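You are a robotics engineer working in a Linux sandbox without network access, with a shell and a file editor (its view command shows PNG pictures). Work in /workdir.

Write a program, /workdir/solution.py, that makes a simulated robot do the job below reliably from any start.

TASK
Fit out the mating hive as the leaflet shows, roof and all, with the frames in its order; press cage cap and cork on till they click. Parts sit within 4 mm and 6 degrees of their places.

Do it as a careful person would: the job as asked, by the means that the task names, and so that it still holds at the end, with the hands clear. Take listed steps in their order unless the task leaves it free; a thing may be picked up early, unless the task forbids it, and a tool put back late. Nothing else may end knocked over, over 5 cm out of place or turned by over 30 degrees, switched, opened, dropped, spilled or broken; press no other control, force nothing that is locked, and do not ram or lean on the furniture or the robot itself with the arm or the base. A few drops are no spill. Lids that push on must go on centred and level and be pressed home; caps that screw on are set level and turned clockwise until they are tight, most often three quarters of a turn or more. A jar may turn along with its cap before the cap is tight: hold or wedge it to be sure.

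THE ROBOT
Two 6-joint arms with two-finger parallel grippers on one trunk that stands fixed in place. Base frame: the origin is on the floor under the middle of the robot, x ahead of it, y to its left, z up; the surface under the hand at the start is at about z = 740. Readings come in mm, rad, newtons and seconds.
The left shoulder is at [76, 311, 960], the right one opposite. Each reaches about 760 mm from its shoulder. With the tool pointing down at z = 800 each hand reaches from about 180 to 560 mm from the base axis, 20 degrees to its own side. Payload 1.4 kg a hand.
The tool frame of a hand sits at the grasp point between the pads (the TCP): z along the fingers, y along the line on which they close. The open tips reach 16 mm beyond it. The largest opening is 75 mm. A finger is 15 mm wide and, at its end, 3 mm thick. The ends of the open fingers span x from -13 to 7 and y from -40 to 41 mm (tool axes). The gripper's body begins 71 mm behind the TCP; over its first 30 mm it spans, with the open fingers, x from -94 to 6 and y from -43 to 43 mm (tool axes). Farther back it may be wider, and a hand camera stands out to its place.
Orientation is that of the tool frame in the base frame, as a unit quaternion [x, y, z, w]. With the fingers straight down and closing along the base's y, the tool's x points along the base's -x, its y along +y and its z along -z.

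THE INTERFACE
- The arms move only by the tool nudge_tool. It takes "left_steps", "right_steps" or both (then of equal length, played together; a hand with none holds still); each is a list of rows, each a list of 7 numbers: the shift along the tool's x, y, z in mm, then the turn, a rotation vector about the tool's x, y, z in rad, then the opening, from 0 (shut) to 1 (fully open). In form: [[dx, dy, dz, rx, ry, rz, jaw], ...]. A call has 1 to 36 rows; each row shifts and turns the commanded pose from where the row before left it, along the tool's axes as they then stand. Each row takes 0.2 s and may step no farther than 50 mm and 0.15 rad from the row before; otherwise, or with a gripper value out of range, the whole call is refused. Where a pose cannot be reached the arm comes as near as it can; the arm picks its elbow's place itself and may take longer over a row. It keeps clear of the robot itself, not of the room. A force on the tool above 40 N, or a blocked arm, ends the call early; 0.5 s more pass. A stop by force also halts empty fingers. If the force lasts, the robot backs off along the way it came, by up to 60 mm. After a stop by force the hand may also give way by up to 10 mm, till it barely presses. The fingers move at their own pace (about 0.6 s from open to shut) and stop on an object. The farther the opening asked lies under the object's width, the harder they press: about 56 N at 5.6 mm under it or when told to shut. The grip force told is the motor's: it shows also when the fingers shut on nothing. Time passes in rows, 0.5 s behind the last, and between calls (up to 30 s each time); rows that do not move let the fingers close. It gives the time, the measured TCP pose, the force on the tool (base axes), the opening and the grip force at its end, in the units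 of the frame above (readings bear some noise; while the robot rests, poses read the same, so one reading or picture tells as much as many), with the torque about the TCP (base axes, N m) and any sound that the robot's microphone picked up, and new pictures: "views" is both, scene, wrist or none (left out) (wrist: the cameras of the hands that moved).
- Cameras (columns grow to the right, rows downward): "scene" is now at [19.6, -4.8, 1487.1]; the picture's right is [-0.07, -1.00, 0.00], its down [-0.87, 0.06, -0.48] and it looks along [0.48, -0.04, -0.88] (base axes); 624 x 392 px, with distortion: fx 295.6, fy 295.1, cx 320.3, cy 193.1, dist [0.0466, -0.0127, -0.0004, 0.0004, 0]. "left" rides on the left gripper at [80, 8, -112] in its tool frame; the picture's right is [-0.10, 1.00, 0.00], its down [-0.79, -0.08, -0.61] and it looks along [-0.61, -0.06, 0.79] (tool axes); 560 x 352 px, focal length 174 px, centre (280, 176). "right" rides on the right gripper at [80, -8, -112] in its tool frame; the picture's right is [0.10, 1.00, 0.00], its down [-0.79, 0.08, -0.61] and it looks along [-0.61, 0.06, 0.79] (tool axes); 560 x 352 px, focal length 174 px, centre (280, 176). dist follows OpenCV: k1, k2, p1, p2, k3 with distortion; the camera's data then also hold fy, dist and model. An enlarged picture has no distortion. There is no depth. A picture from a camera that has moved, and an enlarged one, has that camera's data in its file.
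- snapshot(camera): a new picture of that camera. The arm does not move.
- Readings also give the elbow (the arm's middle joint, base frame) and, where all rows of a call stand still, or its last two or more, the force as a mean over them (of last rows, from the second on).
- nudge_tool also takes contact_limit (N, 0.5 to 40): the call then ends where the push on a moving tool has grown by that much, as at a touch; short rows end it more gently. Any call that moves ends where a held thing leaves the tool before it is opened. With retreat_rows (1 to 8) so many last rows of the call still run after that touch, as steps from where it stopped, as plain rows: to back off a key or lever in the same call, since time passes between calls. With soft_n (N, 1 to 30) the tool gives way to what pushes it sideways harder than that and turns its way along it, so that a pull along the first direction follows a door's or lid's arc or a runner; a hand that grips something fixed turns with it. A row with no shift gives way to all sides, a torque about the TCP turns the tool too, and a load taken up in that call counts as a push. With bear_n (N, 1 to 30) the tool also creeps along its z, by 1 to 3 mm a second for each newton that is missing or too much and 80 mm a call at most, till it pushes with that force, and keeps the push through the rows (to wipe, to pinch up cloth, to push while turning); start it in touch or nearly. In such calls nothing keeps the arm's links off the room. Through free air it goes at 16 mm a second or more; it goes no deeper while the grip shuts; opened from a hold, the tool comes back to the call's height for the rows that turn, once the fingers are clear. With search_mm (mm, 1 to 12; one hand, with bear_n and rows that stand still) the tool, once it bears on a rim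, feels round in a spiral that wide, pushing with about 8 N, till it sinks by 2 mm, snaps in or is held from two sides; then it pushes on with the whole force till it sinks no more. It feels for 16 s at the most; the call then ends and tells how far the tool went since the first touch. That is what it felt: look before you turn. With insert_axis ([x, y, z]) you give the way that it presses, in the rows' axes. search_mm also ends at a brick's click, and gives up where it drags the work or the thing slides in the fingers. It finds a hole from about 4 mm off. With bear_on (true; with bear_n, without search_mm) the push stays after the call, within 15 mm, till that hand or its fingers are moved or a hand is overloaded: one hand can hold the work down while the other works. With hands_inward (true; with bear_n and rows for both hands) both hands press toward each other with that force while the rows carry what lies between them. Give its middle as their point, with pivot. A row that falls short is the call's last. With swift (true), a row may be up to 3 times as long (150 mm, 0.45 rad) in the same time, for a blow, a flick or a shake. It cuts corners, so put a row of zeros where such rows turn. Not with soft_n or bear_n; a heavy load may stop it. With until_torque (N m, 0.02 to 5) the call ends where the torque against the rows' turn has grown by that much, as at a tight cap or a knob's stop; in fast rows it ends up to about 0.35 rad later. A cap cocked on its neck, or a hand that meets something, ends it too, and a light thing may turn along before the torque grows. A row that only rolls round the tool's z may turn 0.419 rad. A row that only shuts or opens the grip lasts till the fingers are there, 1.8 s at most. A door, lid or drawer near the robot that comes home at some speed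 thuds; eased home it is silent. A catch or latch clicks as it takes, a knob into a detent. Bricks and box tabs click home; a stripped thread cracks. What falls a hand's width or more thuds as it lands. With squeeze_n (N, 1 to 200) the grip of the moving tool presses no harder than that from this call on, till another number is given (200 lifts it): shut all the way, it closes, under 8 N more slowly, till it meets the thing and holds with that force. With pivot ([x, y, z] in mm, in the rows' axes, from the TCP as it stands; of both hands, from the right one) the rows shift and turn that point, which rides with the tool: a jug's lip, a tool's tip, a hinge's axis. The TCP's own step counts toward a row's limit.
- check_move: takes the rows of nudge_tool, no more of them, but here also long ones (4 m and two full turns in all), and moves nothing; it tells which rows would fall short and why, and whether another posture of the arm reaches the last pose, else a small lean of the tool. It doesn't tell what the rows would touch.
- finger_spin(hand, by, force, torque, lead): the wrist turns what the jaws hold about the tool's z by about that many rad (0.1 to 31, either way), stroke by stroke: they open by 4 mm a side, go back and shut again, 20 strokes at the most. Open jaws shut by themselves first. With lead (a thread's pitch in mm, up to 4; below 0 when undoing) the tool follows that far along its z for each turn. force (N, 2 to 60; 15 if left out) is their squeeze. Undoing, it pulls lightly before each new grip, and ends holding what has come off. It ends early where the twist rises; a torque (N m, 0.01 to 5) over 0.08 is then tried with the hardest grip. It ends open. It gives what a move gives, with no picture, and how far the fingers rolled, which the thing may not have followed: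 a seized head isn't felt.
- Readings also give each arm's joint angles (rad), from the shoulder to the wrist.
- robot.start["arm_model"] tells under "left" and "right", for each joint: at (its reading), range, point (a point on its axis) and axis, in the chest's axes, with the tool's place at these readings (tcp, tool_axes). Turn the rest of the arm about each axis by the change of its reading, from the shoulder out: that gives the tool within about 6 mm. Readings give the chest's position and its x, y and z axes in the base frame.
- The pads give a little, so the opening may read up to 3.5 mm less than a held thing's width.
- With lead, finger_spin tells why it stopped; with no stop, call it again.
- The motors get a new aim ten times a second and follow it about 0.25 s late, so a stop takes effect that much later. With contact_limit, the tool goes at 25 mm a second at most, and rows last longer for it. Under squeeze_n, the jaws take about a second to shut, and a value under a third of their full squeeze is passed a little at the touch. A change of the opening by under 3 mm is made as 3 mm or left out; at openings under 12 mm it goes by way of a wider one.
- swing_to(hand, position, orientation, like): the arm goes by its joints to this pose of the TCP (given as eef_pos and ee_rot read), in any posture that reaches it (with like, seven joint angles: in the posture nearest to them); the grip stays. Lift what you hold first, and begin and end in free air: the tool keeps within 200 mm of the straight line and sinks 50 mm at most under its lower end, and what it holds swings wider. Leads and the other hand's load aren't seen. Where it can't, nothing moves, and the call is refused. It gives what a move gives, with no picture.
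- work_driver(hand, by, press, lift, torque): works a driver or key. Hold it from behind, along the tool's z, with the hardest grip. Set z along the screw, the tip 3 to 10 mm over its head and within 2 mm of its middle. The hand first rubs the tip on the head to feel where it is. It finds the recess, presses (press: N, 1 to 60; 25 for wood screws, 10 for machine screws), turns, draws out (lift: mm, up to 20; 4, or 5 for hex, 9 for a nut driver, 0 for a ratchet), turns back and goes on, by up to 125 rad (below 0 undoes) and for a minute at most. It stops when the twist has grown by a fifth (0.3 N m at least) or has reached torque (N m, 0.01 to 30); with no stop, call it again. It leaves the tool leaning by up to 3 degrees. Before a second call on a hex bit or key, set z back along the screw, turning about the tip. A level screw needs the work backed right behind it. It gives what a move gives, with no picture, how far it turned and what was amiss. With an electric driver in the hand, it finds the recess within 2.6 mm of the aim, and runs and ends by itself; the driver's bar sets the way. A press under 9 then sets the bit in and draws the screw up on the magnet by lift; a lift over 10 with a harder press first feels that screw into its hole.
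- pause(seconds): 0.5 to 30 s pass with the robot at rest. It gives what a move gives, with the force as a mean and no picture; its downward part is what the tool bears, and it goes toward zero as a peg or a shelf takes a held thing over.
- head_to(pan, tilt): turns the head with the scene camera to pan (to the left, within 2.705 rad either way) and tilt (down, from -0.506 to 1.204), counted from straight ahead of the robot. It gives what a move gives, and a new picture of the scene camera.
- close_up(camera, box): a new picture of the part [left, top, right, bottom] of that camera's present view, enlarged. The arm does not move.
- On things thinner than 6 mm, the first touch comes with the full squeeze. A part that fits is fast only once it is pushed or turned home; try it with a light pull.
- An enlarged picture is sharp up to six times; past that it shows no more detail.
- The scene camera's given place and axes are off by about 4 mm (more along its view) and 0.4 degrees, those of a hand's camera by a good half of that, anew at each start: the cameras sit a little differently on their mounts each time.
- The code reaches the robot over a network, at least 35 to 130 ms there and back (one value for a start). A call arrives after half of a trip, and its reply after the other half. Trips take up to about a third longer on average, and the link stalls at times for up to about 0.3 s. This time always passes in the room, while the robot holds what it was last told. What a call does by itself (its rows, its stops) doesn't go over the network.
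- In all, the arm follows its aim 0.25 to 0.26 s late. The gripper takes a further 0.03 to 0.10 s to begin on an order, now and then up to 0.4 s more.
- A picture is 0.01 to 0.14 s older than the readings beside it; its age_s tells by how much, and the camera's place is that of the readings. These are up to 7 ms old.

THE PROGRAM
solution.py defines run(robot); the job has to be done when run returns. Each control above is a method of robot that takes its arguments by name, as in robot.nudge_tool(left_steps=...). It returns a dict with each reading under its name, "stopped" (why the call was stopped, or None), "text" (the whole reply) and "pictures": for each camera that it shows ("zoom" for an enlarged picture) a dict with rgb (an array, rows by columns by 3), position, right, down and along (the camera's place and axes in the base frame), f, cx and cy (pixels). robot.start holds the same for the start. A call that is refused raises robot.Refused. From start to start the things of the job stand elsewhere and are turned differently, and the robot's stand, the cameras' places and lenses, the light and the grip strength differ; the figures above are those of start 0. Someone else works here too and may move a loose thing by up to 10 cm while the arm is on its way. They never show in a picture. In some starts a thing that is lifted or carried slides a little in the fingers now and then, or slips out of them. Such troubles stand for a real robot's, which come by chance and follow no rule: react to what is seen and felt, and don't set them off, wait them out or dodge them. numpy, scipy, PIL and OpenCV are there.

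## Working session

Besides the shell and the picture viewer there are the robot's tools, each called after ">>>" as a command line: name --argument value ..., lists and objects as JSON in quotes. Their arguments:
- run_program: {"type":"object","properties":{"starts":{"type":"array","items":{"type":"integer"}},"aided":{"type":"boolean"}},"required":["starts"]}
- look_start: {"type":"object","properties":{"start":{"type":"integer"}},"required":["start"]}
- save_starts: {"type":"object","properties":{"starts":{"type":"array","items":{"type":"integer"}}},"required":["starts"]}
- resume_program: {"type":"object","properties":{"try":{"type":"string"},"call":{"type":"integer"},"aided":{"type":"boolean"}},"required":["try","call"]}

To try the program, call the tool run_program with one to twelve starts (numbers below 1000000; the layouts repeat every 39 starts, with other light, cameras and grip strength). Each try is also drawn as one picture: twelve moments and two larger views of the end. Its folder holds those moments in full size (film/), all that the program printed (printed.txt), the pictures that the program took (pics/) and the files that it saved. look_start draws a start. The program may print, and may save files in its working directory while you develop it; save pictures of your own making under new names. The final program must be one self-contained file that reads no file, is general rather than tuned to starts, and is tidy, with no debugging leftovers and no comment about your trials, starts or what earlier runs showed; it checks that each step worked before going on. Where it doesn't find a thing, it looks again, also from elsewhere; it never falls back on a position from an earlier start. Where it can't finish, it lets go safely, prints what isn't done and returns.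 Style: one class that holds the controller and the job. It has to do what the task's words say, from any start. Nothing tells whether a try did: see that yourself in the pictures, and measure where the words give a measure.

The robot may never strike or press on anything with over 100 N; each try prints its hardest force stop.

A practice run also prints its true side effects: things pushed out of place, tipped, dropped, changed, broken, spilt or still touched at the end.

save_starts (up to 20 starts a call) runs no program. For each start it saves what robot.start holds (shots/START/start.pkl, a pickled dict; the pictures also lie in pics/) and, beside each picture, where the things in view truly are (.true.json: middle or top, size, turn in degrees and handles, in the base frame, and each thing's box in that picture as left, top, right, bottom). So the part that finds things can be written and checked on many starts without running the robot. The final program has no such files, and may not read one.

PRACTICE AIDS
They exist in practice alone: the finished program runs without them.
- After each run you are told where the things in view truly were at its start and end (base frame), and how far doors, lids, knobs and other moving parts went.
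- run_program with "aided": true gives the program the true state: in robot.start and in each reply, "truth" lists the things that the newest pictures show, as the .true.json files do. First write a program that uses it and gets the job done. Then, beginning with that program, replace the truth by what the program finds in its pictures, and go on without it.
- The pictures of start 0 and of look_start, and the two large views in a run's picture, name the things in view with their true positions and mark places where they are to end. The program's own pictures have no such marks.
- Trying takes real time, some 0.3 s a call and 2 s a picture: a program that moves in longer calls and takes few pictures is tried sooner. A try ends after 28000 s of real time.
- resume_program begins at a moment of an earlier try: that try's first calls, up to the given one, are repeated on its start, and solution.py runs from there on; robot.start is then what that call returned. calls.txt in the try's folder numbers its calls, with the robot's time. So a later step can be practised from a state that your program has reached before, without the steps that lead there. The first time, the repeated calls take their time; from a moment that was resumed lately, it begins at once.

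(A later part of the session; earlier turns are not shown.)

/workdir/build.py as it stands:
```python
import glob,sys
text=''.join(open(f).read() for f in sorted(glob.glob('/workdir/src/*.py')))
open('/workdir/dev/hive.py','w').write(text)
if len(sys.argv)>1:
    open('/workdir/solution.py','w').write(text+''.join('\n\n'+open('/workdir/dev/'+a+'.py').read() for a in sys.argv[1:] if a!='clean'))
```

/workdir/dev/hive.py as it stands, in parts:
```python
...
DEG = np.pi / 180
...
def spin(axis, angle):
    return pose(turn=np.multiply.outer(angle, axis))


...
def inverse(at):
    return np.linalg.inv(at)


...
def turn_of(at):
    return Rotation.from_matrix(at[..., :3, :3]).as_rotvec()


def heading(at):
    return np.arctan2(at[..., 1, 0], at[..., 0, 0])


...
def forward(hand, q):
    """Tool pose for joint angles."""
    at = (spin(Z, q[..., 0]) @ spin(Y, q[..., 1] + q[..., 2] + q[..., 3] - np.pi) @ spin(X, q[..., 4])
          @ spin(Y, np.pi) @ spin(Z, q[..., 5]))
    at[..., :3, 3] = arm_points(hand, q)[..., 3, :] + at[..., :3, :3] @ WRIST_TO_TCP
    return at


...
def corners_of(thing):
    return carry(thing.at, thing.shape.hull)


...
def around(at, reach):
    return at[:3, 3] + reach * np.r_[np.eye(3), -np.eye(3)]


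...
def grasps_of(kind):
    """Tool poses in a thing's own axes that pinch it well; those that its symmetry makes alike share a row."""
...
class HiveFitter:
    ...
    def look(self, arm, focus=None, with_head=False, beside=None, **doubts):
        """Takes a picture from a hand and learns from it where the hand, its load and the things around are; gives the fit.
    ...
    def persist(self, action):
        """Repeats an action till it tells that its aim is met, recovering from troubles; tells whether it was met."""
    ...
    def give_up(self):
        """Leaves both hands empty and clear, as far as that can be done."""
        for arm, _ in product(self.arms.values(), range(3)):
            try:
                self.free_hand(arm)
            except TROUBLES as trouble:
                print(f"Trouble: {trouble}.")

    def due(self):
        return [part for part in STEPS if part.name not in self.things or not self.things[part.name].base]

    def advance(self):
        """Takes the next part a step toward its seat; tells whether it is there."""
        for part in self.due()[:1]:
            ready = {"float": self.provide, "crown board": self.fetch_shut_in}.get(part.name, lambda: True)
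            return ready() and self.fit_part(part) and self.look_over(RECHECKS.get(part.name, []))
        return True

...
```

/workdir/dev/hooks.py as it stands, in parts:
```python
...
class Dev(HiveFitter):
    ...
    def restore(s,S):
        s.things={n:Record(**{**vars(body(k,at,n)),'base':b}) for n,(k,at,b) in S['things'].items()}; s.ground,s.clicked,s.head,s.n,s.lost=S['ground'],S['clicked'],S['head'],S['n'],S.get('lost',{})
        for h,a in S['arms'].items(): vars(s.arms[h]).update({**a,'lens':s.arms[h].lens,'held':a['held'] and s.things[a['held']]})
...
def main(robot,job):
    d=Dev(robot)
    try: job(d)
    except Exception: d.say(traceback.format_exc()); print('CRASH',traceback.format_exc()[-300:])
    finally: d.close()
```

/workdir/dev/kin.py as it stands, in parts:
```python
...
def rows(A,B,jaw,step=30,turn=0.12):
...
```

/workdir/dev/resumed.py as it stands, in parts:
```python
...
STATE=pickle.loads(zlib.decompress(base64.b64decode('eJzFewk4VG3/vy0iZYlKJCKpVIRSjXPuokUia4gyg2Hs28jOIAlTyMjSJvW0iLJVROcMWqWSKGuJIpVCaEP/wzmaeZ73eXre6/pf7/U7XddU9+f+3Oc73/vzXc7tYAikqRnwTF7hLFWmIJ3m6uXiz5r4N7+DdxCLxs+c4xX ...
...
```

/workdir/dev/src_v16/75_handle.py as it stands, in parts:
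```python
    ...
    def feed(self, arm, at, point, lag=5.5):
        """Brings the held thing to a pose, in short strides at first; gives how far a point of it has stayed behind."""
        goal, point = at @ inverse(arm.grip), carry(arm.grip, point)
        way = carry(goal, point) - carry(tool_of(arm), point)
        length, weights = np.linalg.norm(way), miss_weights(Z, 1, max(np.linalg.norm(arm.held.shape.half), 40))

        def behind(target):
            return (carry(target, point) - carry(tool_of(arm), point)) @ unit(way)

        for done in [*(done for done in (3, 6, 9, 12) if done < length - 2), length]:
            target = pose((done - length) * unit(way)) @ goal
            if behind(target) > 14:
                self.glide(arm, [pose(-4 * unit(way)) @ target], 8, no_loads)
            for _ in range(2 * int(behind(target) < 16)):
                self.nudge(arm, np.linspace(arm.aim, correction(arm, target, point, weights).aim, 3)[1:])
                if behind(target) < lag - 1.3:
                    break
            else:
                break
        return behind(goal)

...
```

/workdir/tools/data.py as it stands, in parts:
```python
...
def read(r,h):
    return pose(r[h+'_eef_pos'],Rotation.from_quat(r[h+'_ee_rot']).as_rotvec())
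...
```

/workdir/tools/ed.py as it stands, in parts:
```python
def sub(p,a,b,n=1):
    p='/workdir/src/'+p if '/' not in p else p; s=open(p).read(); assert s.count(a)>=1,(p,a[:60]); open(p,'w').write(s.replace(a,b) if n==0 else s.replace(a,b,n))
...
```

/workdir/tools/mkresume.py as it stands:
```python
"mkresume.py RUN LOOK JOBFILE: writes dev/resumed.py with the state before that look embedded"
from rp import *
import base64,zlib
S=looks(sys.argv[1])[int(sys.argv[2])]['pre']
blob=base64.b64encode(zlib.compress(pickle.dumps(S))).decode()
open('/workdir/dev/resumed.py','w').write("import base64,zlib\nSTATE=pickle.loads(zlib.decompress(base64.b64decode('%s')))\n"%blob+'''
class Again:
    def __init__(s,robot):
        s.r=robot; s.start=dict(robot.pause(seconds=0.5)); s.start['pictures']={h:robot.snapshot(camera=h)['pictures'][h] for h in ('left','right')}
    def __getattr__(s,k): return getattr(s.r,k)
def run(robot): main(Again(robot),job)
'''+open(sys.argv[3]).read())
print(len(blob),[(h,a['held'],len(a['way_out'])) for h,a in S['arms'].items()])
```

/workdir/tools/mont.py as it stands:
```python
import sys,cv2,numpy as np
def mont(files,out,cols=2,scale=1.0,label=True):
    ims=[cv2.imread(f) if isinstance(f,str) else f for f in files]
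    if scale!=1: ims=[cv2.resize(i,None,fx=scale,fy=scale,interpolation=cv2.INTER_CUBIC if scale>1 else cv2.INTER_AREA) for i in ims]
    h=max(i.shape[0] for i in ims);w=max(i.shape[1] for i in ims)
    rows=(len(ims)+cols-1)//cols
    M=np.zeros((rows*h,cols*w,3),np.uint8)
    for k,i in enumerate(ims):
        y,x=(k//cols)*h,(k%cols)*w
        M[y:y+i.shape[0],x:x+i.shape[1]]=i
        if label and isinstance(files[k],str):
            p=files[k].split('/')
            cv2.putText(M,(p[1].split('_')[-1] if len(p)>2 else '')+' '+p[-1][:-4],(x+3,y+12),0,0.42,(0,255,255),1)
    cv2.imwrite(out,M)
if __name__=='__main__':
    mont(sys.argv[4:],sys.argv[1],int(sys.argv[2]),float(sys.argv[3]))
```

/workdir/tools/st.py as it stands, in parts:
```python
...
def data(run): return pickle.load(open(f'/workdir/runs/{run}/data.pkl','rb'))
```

```bash
cd /workdir/tools && cat > g18.py <<'E'
from rp import *
def show(run,n0,n1):
    D=data(run); L=[L for L in D['looks'] if L['n']<=n0][-1]; S=L['post']; h=L['hand']; a=S['arms'][h]; box=S['things']['box'][1]
    off=a['error'][:6]+a['error'][6:12]
    for n,c,A,t in D['log']:
        if n0<=n<=n1:
            aim,q=A[h][:2]; r=inverse(box)@forward(h,q+off)@a['grip']
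            print(n,c[:6],'%.1f'%t,'bottom',r[:3,3].round(1),'rot',(turn_of(r@inverse(spin(Z,heading(r))))/DEG).round(1),'q',(q/DEG).round(1),'lead',((aim-q)/DEG).round(1),'sag',(A[h][4]/DEG).round(1))
show('044_start241',557,568); print(); show('044_start241',623,636); print(); show('038_start241',493,504)
E
export OMP_NUM_THREADS=1; python3 g18.py
```

```text
557 nudge_ 903.7 bottom [ 26.9   0.2 138.7] rot [-0.2 -0.3 -0. ] q [-49.   34.3  65.3  43.2   2.1  -1.3] lead [-0.1 -2.7 -1.5 -1.6  0.4  0.9] sag [ 0.  -0.4 -0.5 -0.7  0.1  0. ]
558 close_ 903.7 bottom [ 26.9   0.2 138.7] rot [-0.2 -0.3 -0. ] q [-49.   34.3  65.3  43.2   2.1  -1.3] lead [-0.1 -2.7 -1.5 -1.6  0.4  0.9] sag [ 0.  -0.4 -0.5 -0.7  0.1  0. ]
559 close_ 903.7 bottom [ 26.9   0.2 138.7] rot [-0.2 -0.3 -0. ] q [-49.   34.3  65.3  43.2   2.1  -1.3] lead [-0.1 -2.7 -1.5 -1.6  0.4  0.9] sag [ 0.  -0.4 -0.5 -0.7  0.1  0. ]
560 nudge_ 905.4 bottom [ 26.8   1.3 146.2] rot [ 0.6 -0.3  0. ] q [-49.   33.5  65.3  43.2   2.1  -1.2] lead [-0.1 -2.5 -1.1 -1.3  0.3  1.1] sag [ 0.  -0.4 -0.5 -0.7  0.1  0. ]
561 close_ 905.4 bottom [ 26.8   1.3 146.2] rot [ 0.6 -0.3  0. ] q [-49.   33.5  65.3  43.2   2.1  -1.2] lead [-0.1 -2.5 -1.1 -1.3  0.3  1.1] sag [ 0.  -0.4 -0.5 -0.7  0.1  0. ]
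562 close_ 905.4 bottom [ 26.8   1.3 146.2] rot [ 0.6 -0.3  0. ] q [-49.   33.5  65.3  43.2   2.1  -1.2] lead [-0.1 -2.5 -1.1 -1.3  0.3  1.1] sag [ 0.  -0.4 -0.5 -0.7  0.1  0. ]
563 nudge_ 907.1 bottom [ 26.3   1.5 145.5] rot [ 0.6 -0.   0. ] q [-49.   33.6  65.4  43.1   2.1  -0.8] lead [-0.   0.8 -0.9 -0.9  0.2  0.3] sag [ 0.  -0.4 -0.5 -0.7  0.1  0. ]
564 nudge_ 908.1 bottom [ 26.5   0.8 140.7] rot [ 0.1 -0.1  0. ] q [-49.   34.1  65.4  43.1   2.1  -1. ] lead [-0.   0.8 -0.8 -0.8  0.1 -0.9] sag [ 0.  -0.4 -0.5 -0.7  0.1  0. ]
565 nudge_ 909.0 bottom [ 27.2   0.2 139.9] rot [ 0.  -0.4  0. ] q [-49.   34.1  65.5  43.1   2.   -1.4] lead [ 0.   0.4  1.  -2.3  0.2 -0.8] sag [ 0.  -0.4 -0.5 -0.7  0.1  0. ]
566 nudge_ 910.0 bottom [ 26.9  -1.6 132.5] rot [-0.4 -0.3 -0. ] q [-49.   34.1  67.   42.    2.1  -1.4] lead [ 0.   0.1  0.9 -2.8  0.1  1. ] sag [ 0.  -0.4 -0.5 -0.7  0.1  0. ]
567 nudge_ 913.2 bottom [ 26.7  39.  101.1] rot [ 8.  -0.4  0. ] q [-48.8  33.8  79.8  21.    2.   -0.8] lead [ 0.4  2.6  2.5  2.3 -1.1  0.8] sag [ 0.  -0.4 -0.5 -0.7  0.1  0. ]
568 swing_ 914.0 bottom [ 26.6  41.  103.3] rot [ 8.5 -0.5  0. ] q [-48.8  33.7  79.8  20.7   2.1  -0.9] lead [ 0.4  2.7  2.5  2.7 -1.1  0.9] sag [ 0.  -0.4 -0.5 -0.7  0.1  0. ]

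623 close_ 988.7 bottom [ 24.4   0.4 136.6] rot [-0. -0. -0.] q [-48.8  42.5  54.1  45.8   1.8  -0.8] lead [-0.1 -1.7 -0.3 -1.9  0.2 -0.8] sag [ 0.1 -0.3 -0.  -0.9  0.2 -0. ]
624 nudge_ 990.4 bottom [ 23.6   0.5 136.6] rot [-0.  -0.1 -0. ] q [-48.7  42.5  54.1  45.8   1.7  -0.7] lead [-0.1 -2.3 -0.2 -1.5  0.3  1.1] sag [ 0.1 -0.3 -0.  -0.9  0.2 -0. ]
625 nudge_ 991.4 bottom [ 22.6   0.6 137.7] rot [ 0.1  0.3 -0. ] q [-48.7  42.4  54.1  45.8   1.7  -0.1] lead [-0.1 -2.7 -0.1 -1.3  0.3  0.6] sag [ 0.1 -0.3 -0.  -0.9  0.2 -0. ]
626 nudge_ 992.3 bottom [ 22.    0.7 140.7] rot [ 0.4  0.1 -0. ] q [-48.6  42.   54.2  45.8   1.7  -0.4] lead [-0.1 -2.7 -0.2 -1.1  0.3 -1. ] sag [ 0.1 -0.3 -0.  -0.9  0.2 -0. ]
627 nudge_ 993.3 bottom [ 24.    1.4 143. ] rot [ 0.7  0.1 -0. ] q [-48.8  41.8  54.1  45.8   1.8  -0.5] lead [-0.2 -2.7 -0.  -1.   0.1 -0.5] sag [ 0.1 -0.3 -0.  -0.9  0.2 -0. ]
628 close_ 993.3 bottom [ 24.    1.4 143. ] rot [ 0.7  0.1 -0. ] q [-48.8  41.8  54.1  45.8   1.8  -0.5] lead [-0.2 -2.7 -0.  -1.   0.1 -0.5] sag [ 0.1 -0.3 -0.  -0.9  0.2 -0. ]
629 close_ 993.3 bottom [ 24.    1.4 143. ] rot [ 0.7  0.1 -0. ] q [-48.8  41.8  54.1  45.8   1.8  -0.5] lead [-0.2 -2.7 -0.  -1.   0.1 -0.5] sag [ 0.1 -0.3 -0.  -0.9  0.2 -0. ]
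630 nudge_ 995.0 bottom [ 24.4   1.1 141.9] rot [ 0.5  0.  -0. ] q [-48.8  41.9  54.2  45.7   1.7  -0.5] lead [-0.1  0.9 -0.1 -0.9  0.3 -0.3] sag [ 0.1 -0.3 -0.  -0.9  0.2 -0. ]
631 nudge_ 996.0 bottom [ 24.2   0.4 140.1] rot [ 0.3  0.1 -0. ] q [-48.8  42.   54.3  45.7   1.7  -0.4] lead [-0.   1.3 -0.2 -0.9  0.3  0.8] sag [ 0.1 -0.3 -0.  -0.9  0.2 -0. ]
632 nudge_ 996.9 bottom [ 24.1  -1.7 127.2] rot [-1.1  0.2  0. ] q [-48.8  43.4  54.3  45.7   1.7  -0.4] lead [ 0.   0.6 -0.1 -2.1  0.3  0.5] sag [ 0.1 -0.3 -0.  -0.9  0.2 -0. ]
633 nudge_ 997.9 bottom [ 24.1   2.7 129.2] rot [-0.2  0.1  0. ] q [-48.8  43.3  54.3  44.9   1.8  -0.5] lead [ 0.  -1.5 -0.1 -1.8  0.1  0.4] sag [ 0.1 -0.3 -0.  -0.9  0.2 -0. ]
634 nudge_ 1001.2 bottom [23.9 -3.7 55. ] rot [-0.9  0.1  0. ] q [-48.7  43.3  71.   28.9   1.3  -0. ] lead [ 0.   0.6  1.  -2.6 -0.4  0.7] sag [ 0.1 -0.3 -0.  -0.9  0.2 -0. ]
635 nudge_ 1002.2 bottom [22.7 -0.1 54.1] rot [-0.1  0.1  0. ] q [-48.6  43.3  71.5  27.6   1.4  -0.1] lead [ 0.4  0.2  0.  -2.2 -0.3 -1. ] sag [ 0.1 -0.3 -0.  -0.9  0.2 -0. ]
636 close_ 1002.2 bottom [22.7 -0.1 54.1] rot [-0.1  0.1  0. ] q [-48.6  43.3  71.5  27.6   1.4  -0.1] lead [ 0.4  0.2  0.  -2.2 -0.3 -1. ] sag [ 0.1 -0.3 -0.  -0.9  0.2 -0. ]

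493 close_ 816.1 bottom [ 25.9  -0.7 139.8] rot [-0.6 -0.1 -0. ] q [-48.7  41.3  53.   48.4   1.1  -0.8] lead [-0.   0.7 -0.8 -0.  -0.2 -0.5] sag [-0.  -0.2 -0.3 -0.6  0.1 -0. ]
494 nudge_ 817.8 bottom [ 24.6  -2.4 137.7] rot [-1.1  0.1  0. ] q [-48.7  41.5  53.   48.7   1.5  -1.1] lead [-0.   0.2 -0.6 -1.9  0.7 -0.7] sag [-0.  -0.2 -0.3 -0.6  0.1 -0. ]
495 nudge_ 818.8 bottom [ 24.3   0.6 139.2] rot [-0.5 -0.2 -0. ] q [-48.6  41.4  53.   48.2   1.5  -1.5] lead [-0.1 -1.3 -0.5 -2.1  0.4 -0.5] sag [-0.  -0.2 -0.3 -0.6  0.1 -0. ]
496 nudge_ 819.8 bottom [ 25.1   1.5 139.5] rot [-0.3 -0.3 -0. ] q [-48.6  41.4  53.   48.    1.2  -1.2] lead [-0.1 -1.6 -0.4 -1.3 -0.6  0.8] sag [-0.  -0.2 -0.3 -0.6  0.1 -0. ]
497 close_ 819.8 bottom [ 25.1   1.5 139.5] rot [-0.3 -0.3 -0. ] q [-48.6  41.4  53.   48.    1.2  -1.2] lead [-0.1 -1.6 -0.4 -1.3 -0.6  0.8] sag [-0.  -0.2 -0.3 -0.6  0.1 -0. ]
498 close_ 819.8 bottom [ 25.1   1.5 139.5] rot [-0.3 -0.3 -0. ] q [-48.6  41.4  53.   48.    1.2  -1.2] lead [-0.1 -1.6 -0.4 -1.3 -0.6  0.8] sag [-0.  -0.2 -0.3 -0.6  0.1 -0. ]
499 nudge_ 821.5 bottom [ 26.3   1.2 137.9] rot [-0.5 -0.2 -0. ] q [-48.7  41.6  53.   48.    1.1  -1. ] lead [ 0.1  0.9 -0.4 -1.  -0.2  0.7] sag [-0.  -0.2 -0.3 -0.6  0.1 -0. ]
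500 nudge_ 822.5 bottom [ 25.    0.6 134.2] rot [-0.9  0.   0. ] q [-48.7  42.   53.   48.    1.4  -1. ] lead [ 0.   1.  -0.4 -1.4  0.7  0.4] sag [-0.  -0.2 -0.3 -0.6  0.1 -0. ]
501 nudge_ 823.4 bottom [ 25.   -0.4 127.7] rot [-1.6  0.1  0. ] q [-48.7  42.7  53.   48.    1.4  -1. ] lead [ 0.   0.7 -0.4 -1.7  0.5  0.2] sag [-0.  -0.2 -0.3 -0.6  0.1 -0. ]
502 nudge_ 824.4 bottom [ 25.   -0.4 127.7] rot [-1.6  0.1  0. ] q [-48.7  42.7  53.   48.    1.4  -1. ] lead [-0.   0.3 -0.4 -2.   0.3  0.1] sag [-0.  -0.2 -0.3 -0.6  0.1 -0. ]
503 nudge_ 828.2 bottom [24.1 35.2 92.3] rot [ 7.2 -0.2  0. ] q [-48.5  39.1  71.7  24.1   1.3  -0.6] lead [ 0.3  0.   1.7  3.1 -0.9  0.7] sag [-0.  -0.2 -0.3 -0.6  0.1 -0. ]
504 swing_ 829.0 bottom [24.1 36.2 93. ] rot [ 7.4 -0.2  0. ] q [-48.5  39.1  71.6  24.    1.3  -0.6] lead [ 0.3  0.   1.8  3.2 -0.9  0.7] sag [-0.  -0.2 -0.3 -0.6  0.1 -0. ]
```

```bash
cd /workdir && python3 - <<'E'
import sys; sys.path[:0]=['/workdir/tools','/workdir']
from ed import *
sub('75_handle.py','''        for done in [*(done for done in (3, 6, 9, 12) if done < length - 2), length]:
''','''        for done in [*(done for done in (3, 6, 9, 12) if done < length - 2), *np.arange(17, length - 55, 5), length]:
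''')
E
cat > /tmp/job241.py <<'E'
def job(d):
    d.restore(STATE); arm=d.arms['left']; box=d.things['box']; first=[1]
    def action():
        if first:
            first.pop(); d.at_hand=(grasps_of(arm.held.kind),arm.origin.tool)
            d.look(arm,np.r_[corners_of(arm.held),around(arm.held.at,40)],with_head=True,unsure=box)
        return d.advance()
    print(d.persist(action), d.persist(d.advance), [p.name for p in d.due()]); d.give_up()
E
cd tools; export OMP_NUM_THREADS=1; python3 mkresume.py 038_start241 512 /tmp/job241.py && cd .. && python3 build.py hooks resumed
```

```text
16212 [('left', 'honey frame', 4), ('right', None, 0)]
```

>>> resume_program --try "038_start241" --call 510 --aided true

```text
start 241: the program ran to its end; ended at 1001 s after 140 calls; force stops 0; side effects: none; picture: runs/045_start241/film.png
truly, at the start (base frame, mm): hive box middle [550.0, -111.0, 807.0], turned -16.0 degrees; landing board middle [669.0, 138.0, 753.0], turned -76.0 degrees; mouse guard middle [785.0, 297.0, 745.0], turned 144.0 degrees; foundation frame middle [442.0, 246.0, 797.0], turned -83.0 degrees; brood frame middle [452.0, 167.0, 797.0], turned -83.0 degrees; brood frame middle [437.0, 286.0, 797.0], turned -83.0 degrees; honey frame middle [447.0, 206.0, 797.0], turned -83.0 degrees; frame feeder middle [458.0, 112.0, 797.0], turned -83.0 degrees; feeder float middle [373.0, -12.0, 782.0], turned -3.0 degrees; crown board middle [387.0, -471.0, 755.0], turned -83.0 degrees; queen cage middle [657.0, 343.0, 776.0], turned -131.0 degrees; hive roof middle [608.0, -424.0, 773.0], turned -92.0 degrees; feed cork middle [319.0, -197.0, 752.0], turned -21.0 degrees; frame rack middle [448.0, 196.0, 787.0], turned -83.0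 degrees; parts block middle [600.0, 260.0, 752.0], turned -90.0 degrees
truly, at the end (base frame, mm): hive box middle [447.0, -91.0, 807.0], turned -136.0 degrees; landing board middle [394.0, -36.0, 759.0], turned -136.0 degrees; mouse guard middle [384.0, -28.0, 794.0], turned -136.0 degrees; foundation frame middle [509.0, -40.0, 824.0], turned -136.0 degrees; brood frame middle [456.0, -87.0, 824.0], turned -136.0 degrees; brood frame middle [483.0, -64.0, 824.0], turned -136.0 degrees; honey frame middle [431.0, -111.0, 824.0], turned -136.0 degrees; frame feeder middle [398.0, -146.0, 824.0], turned -136.0 degrees; feeder float middle [472.0, 420.0, 782.0], turned 0.0 degrees; crown board middle [387.0, -471.0, 755.0], turned -83.0 degrees; queen cage middle [657.0, 343.0, 776.0], turned -131.0 degrees; hive roof middle [608.0, -424.0, 773.0], turned -92.0 degrees; cage cap middle [484.0, -289.0, 746.0], turned -12.0 degrees; feed cork middle [319.0, -197.0, 752.0], turned -21.0 degrees
Trouble: the honey frame has turned in the fingers.
True True ['float', 'crown board', 'cage', 'cork', 'cap', 'roof']
```

```bash
cd /workdir && ls runs | tail -3 && cut -c1-200 runs/045_start241/log.txt && diff -r src dev/src_v16 | head -120; wc -l solution.py
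```

```text
043_start261
044_start241
045_start241
514|0 TROUBLE the honey frame has turned in the fingers
518|850   look l [0 -0.2 1.4] grip[-1 -1 1 -1 0 0] 0.56  honey 0.50 err[-2.5 -0.6 -0.1] tilt 2/3
520|852   settle 9.6>1.6/2
532|867   feed 1.5 [2 0.7 1.5 0.1 -0.3 -0.1] [-2 0 5]
536|872   look l [1.4 -0.4 1.8]  0.55  honey 0.55 err[-4.2 -0.3 0]
537|878 SURVEY
544|878 PINCH honey frame left cost 10.5 open [45 28] tool [0 30 98] z [6 1 -8] at [451 204 797]
546|884   look l [0.4 0 1.3]  0.58  honey 0.68 err[-0.3 -0.7 0]
548|886   settle 5.5>2.1/1
549|886   look l [-1.5 -1.1 0.5]  0.64  honey 0.73 err[1 -0.4 0]
550|888   settle 4.1>1.0/1
552|890   settle 3.4>1.8/1
556|895   settle 3.7>0.5/2
557|896   opening 18.6
561|903   look l [1.1 0.9 -2] grip[-1 -2 0 0 0 0] 0.57 st0.41 honey 0.48 rel[-1 2 -0.7] tilt 2/2 TRUE[25.5 -8.3 145.4] y1 ; box 0.67 err[-2.6 -3.2 0.5]
565|909   settle 7.4>2.4/2
567|909   look l [-2.7 -1.9 -1.4] grip[0 0 0 0 0 0] 0.60 st0.44 honey 0.49 rel[-0.6 0.6 0] TRUE[27.5 -0.5 140.4] y0 ; box 0.67 err[-2.5 -3 0.5]
576|920   feed 2.5 [1.9 -1.8 2.5 -0.3 -0.3 -0.3] [0 0 1]
578|920   look l [0.5 1.2 0.6] grip[-1 1 0 0 0 0] 0.59 st0.29 honey 0.42 rel[-1.6 1.1 0.5] tilt 1/1 TRUE[24.7 0.9 57.5] y0 ; box 0.67 err[-2.4 -3.3 0.5]
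580|923   settle 2.8>0.8/2
582|923   look l [0.3 0.1 -0.3] grip[-1 0 0 0 1 0] 0.59 st0.27 honey 0.42 rel[-1.3 1.8 -0.7] TRUE[26.1 -0.5 55.5] y0 ; box 0.67 err[-2.4 -3.3 0.5]
584|926   settle 1.4>0.6/2
586|926   look l [-0.1 -0.4 0.3] grip[1 0 0 0 0 0] 0.59 st0.26 honey 0.42 rel[-0.9 1.5 -0.2] tilt 1/0 TRUE[26.8 -1.2 54.5] y0 ; box 0.67 err[-2.2 -3 0.5]
591|931   feed 2.1 [0.6 -0.5 2.1 -0.4 -0.4 0] [3 -3 4]
592|932   press [-0.9 -0.5 -0.7 0 0 -0.1] [2 -3 7] 
597|936   look l [0.7 1.2 -1.9]  0.62  honey 0.51 rel[-0.4 0.3 -0.5] TRUE[25.4 -1.2 37.5] y0
597|936 RESULT honey frame True [-0.1 -0.9 0] [0 0 -0.2]
597|936 PINCH feeder left cost 7.5 open [30 12] tool [21 6 90] z [6 1 -8] at [456 110 797]
599|941   look l [0 -1.8 1.6]  0.59  feede 0.71 err[-0.5 -1.2 0]
601|944   settle 2.6>2.1/1
602|944   look l [-0.9 0.1 -0.1]  0.57  feede 0.75 err[-0.9 -1.8 0]
604|946   settle 2.8>2.0/1
607|950   opening 2.8
611|958   look l [-1.7 -2.2 -1.7] grip[0 -1 0 0 0 0] 0.62 st0.54 feede 0.72 rel[0 0.5 -0.2] tilt 1/2 TRUE[72.8 -3.9 143.5] y0 ; box 0.64 err[-2.4 -2.9 0.5]
618|967   settle 7.5>0.9/5
620|967   look l [0.9 1.2 0.2] grip[0 0 0 0 0 0] 0.61 st0.53 feede 0.72 rel[-0.2 0.2 2.5] tilt 1/1 TRUE[73.5 -0.4 138.5] y0 ; box 0.60 err[-2.5 -2.8 0.5]
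629|978   feed 0.6 [0 -0.7 0.6 -0.1 0 0] [-1 0 3]
631|978   look l [-0.8 0.4 -1.5] grip[0 1 0 1 0 0] 0.63 st0.35 feede 0.74 rel[-0.3 0.5 -0.2] TRUE[74.9 -0.4 54.5] y0 ; box 0.67 err[-2.7 -3.1 0.5]
636|984   feed 1.7 [0 -0.6 1.7 0.5 0 0] [-4 4 2]
637|985   press [-0.7 0.3 -1.2 0.1 0.2 -0.1] [-3 3 6] 
639|985   look l [2.1 0 1.3] grip[0 -1 0 0 0 0] 0.66 st0.30 feede 0.72 rel[0 0.1 0.3] TRUE[73.5 1 37.5] y0 ; box 0.72 err[-2.9 -3.2 0.5]
644|989   look l [0.1 1.2 -2.8]  0.66  feede 0.79 rel[0.1 0.4 -0.5] TRUE[73.5 1 37.5] y0
644|989 RESULT feeder True [-0.7 1.3 0] [0 0 0.1]
649|1001 real 189 cpu 16
diff -r src/62_slide.py dev/src_v16/62_slide.py
111,112c111,112
< def strokes_of(kind, up, rounds):
<     """Strokes for a thing that rests with one of its directions pointing up; more rounds give a wider choice."""
---
> def strokes_of(kind, up):
>     """Strokes for a thing that rests with one of its directions pointing up."""
115,116c115
<     batches = [random_strokes(thing, batch % 16 < 6, dice) for batch in range(16 * rounds)]
<     columns = [np.concatenate(column) for column in zip(*batches)]
---
>     columns = [np.concatenate(column) for column in zip(*[random_strokes(thing, batch < 6, dice) for batch in range(16)])]
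152c151
< def choose_shoves(thing, priors, obstacles, ground, with_rake, rounds):
---
> def choose_shoves(thing, priors, obstacles, ground, with_rake):
157c156
<     strokes, grasps = strokes_of(thing.kind, tuple(thing.at[2, :3].round(2)), rounds), grasps_of(thing.kind)
---
>     strokes, grasps = strokes_of(thing.kind, tuple(thing.at[2, :3].round(2))), grasps_of(thing.kind)
diff -r src/70_robot.py dev/src_v16/70_robot.py
10,11c10
< SLIPS = np.r_[pose(list(product((-16, -8, 0, 8, 16), [0], (-6, 3, 12)))),  # how a load may have slid between the pads
<               spin(Y, np.array([-45, -30, -15, 15, 30, 45]) * DEG)]
---
> SLIPS = pose(list(product((-16, -8, 0, 8, 16), [0], (-6, 3, 12))))  # how a load may have slid between the pads
diff -r src/72_look.py dev/src_v16/72_look.py
161c161,165
<             self.note_grip(arm, support(result, arm.held), gauged)
---
>             if support(result, arm.held) > 0.25:
>                 arm.grip = inverse(tool_of(arm)) @ arm.held.at
>             if mismatch(arm.held.kind, arm.grip, arm.first_grip) > 8 or gauged and support(result, arm.held) > 0.33:
>                 arm.first_grip = arm.grip
>             self.follow(arm, arm.grip)
163,175d166
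< 
<     def note_grip(self, arm, shown, gauged):
<         """Takes in where a look has shown a load in the fingers; one that has turned far has to be grasped anew."""
<         before = arm.grip
<         if shown > 0.25:
<             arm.grip = inverse(tool_of(arm)) @ arm.held.at
<         if mismatch(arm.held.kind, arm.grip, arm.first_grip) > 8 or gauged and shown > 0.33:
<             arm.first_grip = arm.grip
<         self.follow(arm, arm.grip)
<         change = inverse(before) @ arm.grip
<         if np.linalg.norm(turn_of(change)) > 20 * DEG:
<             arm.way_out = np.reshape(arm.way_out, (-1, 4, 4)) @ change
<             raise RuntimeError(f"the {arm.held.name} has turned in the fingers")
diff -r src/75_handle.py dev/src_v16/75_handle.py
73c73
<         for done in [*(done for done in (3, 6, 9, 12) if done < length - 2), *np.arange(17, length - 55, 5), length]:
---
>         for done in [*(done for done in (3, 6, 9, 12) if done < length - 2), length]:
diff -r src/78_job.py dev/src_v16/78_job.py
33,36c33
<         """Strokes that bring a thing to where a hand can take it, and then the moves to its goals; None if there are none.
< 
<         Once a part has proved hard to get, a wider choice of strokes is gone through.
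<         """
---
>         """Strokes that bring a thing to where a hand can take it, and then the moves to its goals; None if there are none."""
47d43
<         rounds = 5 if self.doubted else 1
49c45
<                   for chain in choose_shoves(thing, priors + grasps.costs, obstacles, self.ground, with_rake, rounds))
---
>                   for chain in choose_shoves(thing, priors + grasps.costs, obstacles, self.ground, with_rake))
diff -r src/79_run.py dev/src_v16/79_run.py
7,11c7,9
<             tools = way[[0, -1]] @ inverse(arm.grip)
<             (postures, rooms), hand = solve(arm.hand, tools), carry_balls(tools[0], hand_balls(arm.hand, arm.opening))
<             excess = np.abs(within_limits(postures - offsets_of(arm), 0.035) + offsets_of(arm) - postures).max()
<             margin = min(gaps(hand, self.obstacles(arm.held)).min(), over_table(hand))
<             return min(100 * (rooms.min() - 2 * excess), self.clearance(arm, postures[1:])[0], 10 * (margin + 4), 25)
---
>             postures, rooms = solve(arm.hand, way[[0, -1]] @ inverse(arm.grip))
>             strain = np.abs(within_limits(postures - offsets_of(arm), 0.035) + offsets_of(arm) - postures).max()
>             return min(100 * (rooms.min() - 2 * strain), self.clearance(arm, postures[1:])[0], 25)
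3249 solution.py
```

```bash
cd /workdir/tools && export OMP_NUM_THREADS=1 && cat > g19.py <<'E'
from rp import *
D=data('045_start241')
for L in D['looks']:
    h=L['hand']
    if not h or not L['post']['arms'][h]['held']: continue
    S=L['post']; a=S['arms'][h]; box=S['things']['box'][1]; off=a['error'][:6]+a['error'][6:12]; rows=[]
    for n,c,A,t in D['log']:
        if n>L['n']:
            if c!='nudge_tool': break
            rows.append((inverse(box)@forward(h,A[h][1]+off)@a['grip'])[:3,3])
    if len(rows)>6: print(L['n'],a['held'],' '.join('(y%.1f z%.0f)'%(r[1],r[2]) for r in rows))
E
python3 g19.py
```

```text
518 honey frame (y-220.7 z107) (y-219.1 z108) (y-217.4 z108) (y-219.8 z100) (y-219.4 z100) (y-221.6 z95) (y-220.0 z90) (y-218.3 z86) (y-217.9 z81) (y-224.1 z73) (y-214.6 z74) (y-217.5 z66) (y-219.1 z9) (y-215.6 z10)
567 honey frame (y1.0 z141) (y0.5 z137) (y-2.0 z132) (y1.9 z131) (y1.6 z125) (y-2.1 z118) (y0.5 z114) (y-3.5 z57) (y3.2 z58)
611 feeder (y-6.4 z144) (y-5.2 z133) (y-3.2 z139) (y-2.0 z141) (y5.6 z149) (y3.5 z149) (y0.6 z142)
620 feeder (y-2.8 z137) (y-3.4 z130) (y-0.2 z131) (y0.4 z131) (y-0.7 z125) (y-5.6 z108) (y0.7 z114) (y-4.7 z56) (y0.8 z55)
```

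```bash
cd /workdir && grep -n "robot.start" src/*.py; sed -n 660,672p runs/043_start250/calls.txt; tail -3 runs/043_start250/calls.txt; cat runs/043_start250/printed.txt
cat > dev/resumed.py <<'E'
class Again:
    def __init__(s,robot):
        s.r=robot; s.start=dict(robot.pause(seconds=0.5)); s.start['pictures']={h:robot.snapshot(camera=h)['pictures'][h] for h in ('left','right','scene')}
    def __getattr__(s,k): return getattr(s.r,k)
def job(d):
    print(d.persist(d.survey) and d.persist(d.place_box) and d.persist(d.advance), [p.name for p in d.due()]); d.give_up()
def run(robot): main(Again(robot),job)
E
python3 build.py hooks resumed; cd tools; export OMP_NUM_THREADS=1; (QUIET=1 python3 -u mock.py 12 16 27 3 7 21 > /tmp/mock17.txt 2>&1 &); sleep 2; echo started
```

```text
src/70_robot.py:27:        self.arms = {hand: new_arm(hand, robot.start) for hand in HANDS}
660 1443.8 s snapshot
661 1458.9 s swing_to
662 1459.7 s swing_to
663 1461.0 s nudge_tool
664 1463.0 s nudge_tool
665 1467.0 s nudge_tool
666 1467.2 s snapshot
667 1467.3 s close_up
668 1467.4 s close_up
669 1467.5 s close_up
670 1467.7 s close_up
671 1467.8 s close_up
672 1468.0 s close_up
768 1749.5 s nudge_tool
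769 1751.7 s nudge_tool
770 1757.6 s nudge_tool
Trouble: no hand can bring the landing board to its place.
Trouble: no hand can bring the landing board to its place.
Trouble: no hand can bring the landing board to its place.
Trouble: no hand can bring the landing board to its place.
Trouble: no hand can bring the landing board to its place.
Trouble: no hand can bring the landing board to its place.
Trouble: no hand can bring the landing board to its place.
Trouble: no hand can bring the landing board to its place.
Not fitted: landing board, guard, foundation frame, brood frame, second brood frame, honey frame, feeder, float, crown board, cage, cork, cap, roof.
started
```

>>> resume_program --try "043_start250" --call 665 --aided false

```text
start 250: the program ran to its end; ended at 3005 s after 773 calls; force stops 0; side effects: none; picture: runs/046_start250/film.png
truly, at the start (base frame, mm): hive box middle [568.0, -132.0, 807.0], turned -93.0 degrees; landing board middle [761.0, 62.0, 753.0], turned 104.0 degrees; mouse guard middle [651.0, 102.0, 745.0], turned -51.0 degrees; foundation frame middle [516.0, 203.0, 797.0], turned -89.0 degrees; brood frame middle [517.0, 123.0, 797.0], turned -89.0 degrees; brood frame middle [515.0, 243.0, 797.0], turned -89.0 degrees; honey frame middle [517.0, 163.0, 797.0], turned -89.0 degrees; frame feeder middle [518.0, 68.0, 797.0], turned -89.0 degrees; feeder float middle [421.0, -74.0, 782.0], turned -20.0 degrees; crown board middle [477.0, -472.0, 755.0], turned -94.0 degrees; queen cage middle [733.0, -81.0, 776.0], turned -25.0 degrees; hive roof middle [686.0, -485.0, 773.0], turned -85.0 degrees; cage cap middle [497.0, -314.0, 746.0], turned -39.0 degrees; feed cork middle [437.0, -300.0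, 752.0], turned -146.0 degrees; frame rack middle [517.0, 153.0, 787.0], turned -89.0 degrees
truly, at the end (base frame, mm): hive box middle [503.0, -145.0, 807.0], turned -122.0 degrees; landing board middle [438.0, -105.0, 759.0], turned -122.0 degrees; mouse guard middle [620.0, -555.0, 745.0], turned -92.0 degrees; foundation frame middle [490.0, 294.0, 797.0], turned -90.0 degrees; brood frame middle [490.0, 214.0, 797.0], turned -90.0 degrees; brood frame middle [490.0, 333.0, 797.0], turned -90.0 degrees; honey frame middle [490.0, 254.0, 797.0], turned -90.0 degrees; frame feeder middle [490.0, 159.0, 797.0], turned -90.0 degrees; feeder float middle [443.0, 470.0, 782.0], turned 95.0 degrees; crown board middle [496.0, -656.0, 755.0], turned -58.0 degrees; queen cage middle [388.0, 57.0, 777.0], turned -150.0 degrees; hive roof middle [741.0, -474.0, 773.0], turned -70.0 degrees; cage cap middle [553.0, -518.0, 746.0], turned -30.0 degrees; feed cork middle [474.0, -476.0, 752.0], turned -150.0 degrees
Trouble: the cage is gone.
True ['guard', 'foundation frame', 'brood frame', 'second brood frame', 'honey frame', 'feeder', 'float', 'crown board', 'cage', 'cork', 'cap', 'roof']
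```

```bash
cd /workdir && cut -c1-420 /tmp/mock17.txt; d=$(ls -d runs/046*); grep -v "look \|settle\|seek" $d/log.txt | cut -c1-200 | head -90
```

```text
12 137s sim925 looks100 stop(float,r3) stop(cap,r3) drag(box) stop(cage,r12) stop(float,r3) drag(box) lan:l18 gua:l13 gua:r3 fou:l8 bro:l7 sec:l9 hon:l8 fee:l9 shove(roof,r60,3) flo:r5 stop(crown,r2) cro:r3 cag:r14 cor:r3 cap:r7 roo:r10
16 172s sim348 looks38 stop(crown,r2) stop(cap,r3) drag(box) rake(landi,l80,9) sweep(l 0.98) rake(landi,r120,9) sweep(r 1.0) <lan34> stop(float,r4) stop(landi,r11) stop(landi,l7) rake(guard,l80,33) sweep(r 0.98) FAIL(the right arm doesn't reach)
27 117s sim1020 looks107 rake(guard,l100,-34) sweep(l 0.98) stop(cap,l3) drag(box) stop(float,l3) rake(landi,l100,-40) sweep(l 0.98) stop(landi,l7) lan:l15 shove(guard,l80,-46) stop(guard,l6) gua:l13 gua:r4 fou:l7 bro:l7 sec:l7 hon:l7 fee:l8 shove(roof,r120,-20) flo:l10 cro:r3 cag:l8 cor:r5 cap:l7 roo:r13
3 68s sim896 looks94 stop(float,r5) stop(cap,r4) stop(cork,r5) drag(box) stop(landi,l8) lan:r8 stop(feede,l1) gua:l9 gua:r2 fou:l6 bro:l6 sec:l7 hon:l9 fee:l4 flo:r5 cro:r1 cag:l10 cor:r7 cap:r5 roo:r3
7 139s sim1080 looks114 shove(landi,l40,12) rake(guard,l80,43) sweep(l 0.91) rake(guard,l120,30) sweep(l 1.0) stop(float,l2) drag(box) drag(box) stop(landi,l17) lan:l20 <gua30> stop(cage,l9) gua:l15 gua:r5 fou:l7 bro:l7 sec:l7 hon:l7 fee:l7 shove(roof,r80,9) flo:l8 stop(crown,r2) cro:r2 cag:l6 stop(cork,r4) cor:r3 cap:r5 roo:r10
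21 93s sim934 looks97 shove(guard,l40,7) stop(cork,r2) stop(float,l2) drag(box) stop(landi,l20) stop(landi,l5) lan:l13 shove(guard,l40,-6) gua:l13 gua:r2 fou:l7 bro:l7 sec:l7 hon:l7 fee:l8 shove(roof,r120,-18) flo:l8 cro:r3 cag:l10 cor:r4 cap:r9 roo:r17
0|0 SURVEY
27|1557 STOP float [510 340 740]
27|1557 PINCH float left cost 1.8 open [37 37] tool [0 0 79] z [0 0 -10] at [467 360 782]
41|1613   opening 10.4
50|1627   feed 1.3 [-2.9 0 1.2 -0.2 0.4 0.5] [7 0 5]
54|1631 STOP float [470 400 740]
54|1631 PINCH float left cost 2.1 open [37 37] tool [0 0 79] z [0 0 -10] at [506 340 782]
66|1674   opening 10.4
76|1689   feed 0.6 [-0.5 -0.7 0.7 -0.3 0 0] [-7 -1 3]
80|1693 DRAG rack [0 40 0 0 0 0]
80|1693 PINCH rack left cost 5.1 open [37 37] tool [117 68 90] z [0 2 -10] at [517 150 787]
84|1728   refind rack 0.27 [0 0 0 0 0 0] 
94|1742   opening 9.6
101|1749   refind rack 0.29 [0 0 0 0 0 0] 
101|1749 DRAG rack [-60 20 0 0 0 0]
101|1749 PINCH rack left cost 5.1 open [37 37] tool [117 68 90] z [0 2 -10] at [517 190 787]
105|1780   refind rack 0.26 [0 0 0 0 0 0] 
109|1785   refind rack 0.28 [0 0 0 0 0 0] 
119|1800   opening 9.6
126|1808   refind rack 0.32 [0 0 0 0 0 0] 
126|1808 STOP float [470 400 740]
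126|1808 PINCH float left cost 2.6 open [37 37] tool [0 0 79] z [0 0 -10] at [471 400 782]
137|1857   opening 10.4
146|1870   feed 1.9 [1.7 0.2 1.9 0.1 -0.3 -0.1] [-6 -1 4]
150|1875 STOP float [430 460 740]
150|1875 PINCH float left cost 5.6 open [37 37] tool [0 0 79] z [0 0 -10] at [472 400 782]
161|1919   opening 10.4
173|1933   feed 1.4 [-1.1 -0.6 1.3 0.1 0.2 0.6] [7 3 -1]
177|1937 DRAG rack [40 40 0 0 0 0]
177|1937 PINCH rack left cost 5.1 open [37 37] tool [117 68 90] z [0 2 -10] at [454 208 787]
184|1973   refind rack 0.27 [0 0 0 0 0 0] 
193|1987   opening 9.6
198|1994 SHOVE landing board left rake [-31 0 0] [20]
198|1994 PINCH float left cost 8.6 open [37 37] tool [0 0 79] z [0 0 -10] at [430 459 782]
209|2017   opening 10.4
230|2046   refind landing board 0.44 [0 0 0 0 0 0] 
240|2065   feed 4.2 [3.1 1.1 4.1 0.2 -0.4 0] [-2 -2 5]
244|2069   shoved [-33 -8 0] [13]
244|2069 SHOVE landing board left rake [-50 -14 0] [0]
244|2069 PINCH float left cost 7.4 open [37 37] tool [0 0 79] z [0 0 -10] at [434 461 782]
257|2093   opening 10.4
288|2139   feed 1.3 [2.2 1.5 1.1 0 -0.1 -0.3] [0 -1 1]
292|2143   shoved [-51 -21 0] [2]
292|2143 SHOVE landing board left rake [-13 32 0] [29]
292|2143 PINCH float left cost 6.2 open [37 37] tool [0 0 79] z [0 0 -10] at [436 464 782]
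301|2163   opening 10.4
332|2208   feed 4.1 [3.4 2.3 4.2 0.6 -0.8 0.1] [-2 -2 5]
336|2212   shoved [-23 29 0] [25]
336|2212 SHOVE landing board left rake [-24 -20 0] [-2]
336|2212 PINCH float left cost 10.2 open [37 37] tool [0 0 79] z [0 4 -9] at [440 466 782]
349|2236   opening 10.4
376|2282   feed -1.1 [0 -0.9 -1.2 -0.1 0.4 -0.1] [-2 0 2]
380|2286   shoved [-18 -21 0] [2]
380|2286 DRAG box [-20 -40 0 0 0 12]
380|2286 PINCH box right cost 1.0 open [40 40] tool [112 0 121] z [2 -1 -10] at [502 -152 808]
400|2342   opening 14.8
405|2349 STOP landing board [670 380 740]
405|2349 PINCH landing board left cost 10.6 open [40 40] tool [10 -30 28] z [6 -4 -7] at [633 -33 753]
422|2388   opening 15.2
431|2403   feed 4.0 [1.7 -0.2 4 0.2 -0.3 -0.2] [-10 -2 6]
435|2408 SHOVE cage right rake [-5 -5 0] [5]
435|2408 PINCH float left cost 10.9 open [37 37] tool [-2 0 83] z [0 4 -9] at [443 466 782]
450|2435   opening 10.4
467|2460   refind cage 0.35 [0 0 0 0 0 0] 
478|2485   feed 1.8 [0.5 2.4 1.7 0.3 0.1 0] [0 0 3]
482|2489   shoved [-9 -6 0] [4]
482|2489 STOP cage [550 -460 740]
482|2489 PINCH cage right cost 18.7 open [55 66] tool [12 0 66] z [9 -3 -3] at [725 -88 776]
489|2510   refind cage 0.14 [0 0 0 0 0 0] 
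489|2510   opening 54.8
489|2510 TROUBLE the cage is gone
494|2525 SURVEY
501|2525   refind crown board 0.61 [18 -30 0 0 0 -180] 
504|2538 SHOVE cage right rake [-22 10 0] [-12]
504|2538 PINCH float left cost 13.9 open [37 37] tool [0 0 84] z [0 0 -10] at [442 465 782]
516|2588   opening 10.4
539|2625   feed 0.9 [0.3 1.1 0.8 0 0 0.2] [-2 -1 4]
543|2629   shoved [-26 13 0] [-7]
543|2629 STOP cage [390 60 740]
543|2629 PINCH cage left cost 14.8 open [66 66] tool [8 0 73] z [7 -4 -6] at [676 -69 748]
556|2660   opening 39.2
567|2677   feed 1.1 [1.6 -0.5 1.1 -0.3 -0.3 0] [-1 -1 3]
571|2682 DRAG box [20 40 0 0 0 -12]
571|2682 PINCH box right cost 1.0 open [40 40] tool [112 0 121] z [2 -1 -10] at [483 -188 808]
584|2710   opening 14.8
589|2717 SHOVE landing board left rake [13 -55 0] [54]
589|2717 PINCH float left cost 6.2 open [37 37] tool [0 0 79] z [0 0 -10] at [442 466 782]
608|2755   opening 10.4
630|2785   refind landing board 0.45 [0 0 0 0 0 0] 
640|2806   feed 1.9 [3.2 2.9 1.9 0.5 -0.6 0.1] [3 2 2]
```

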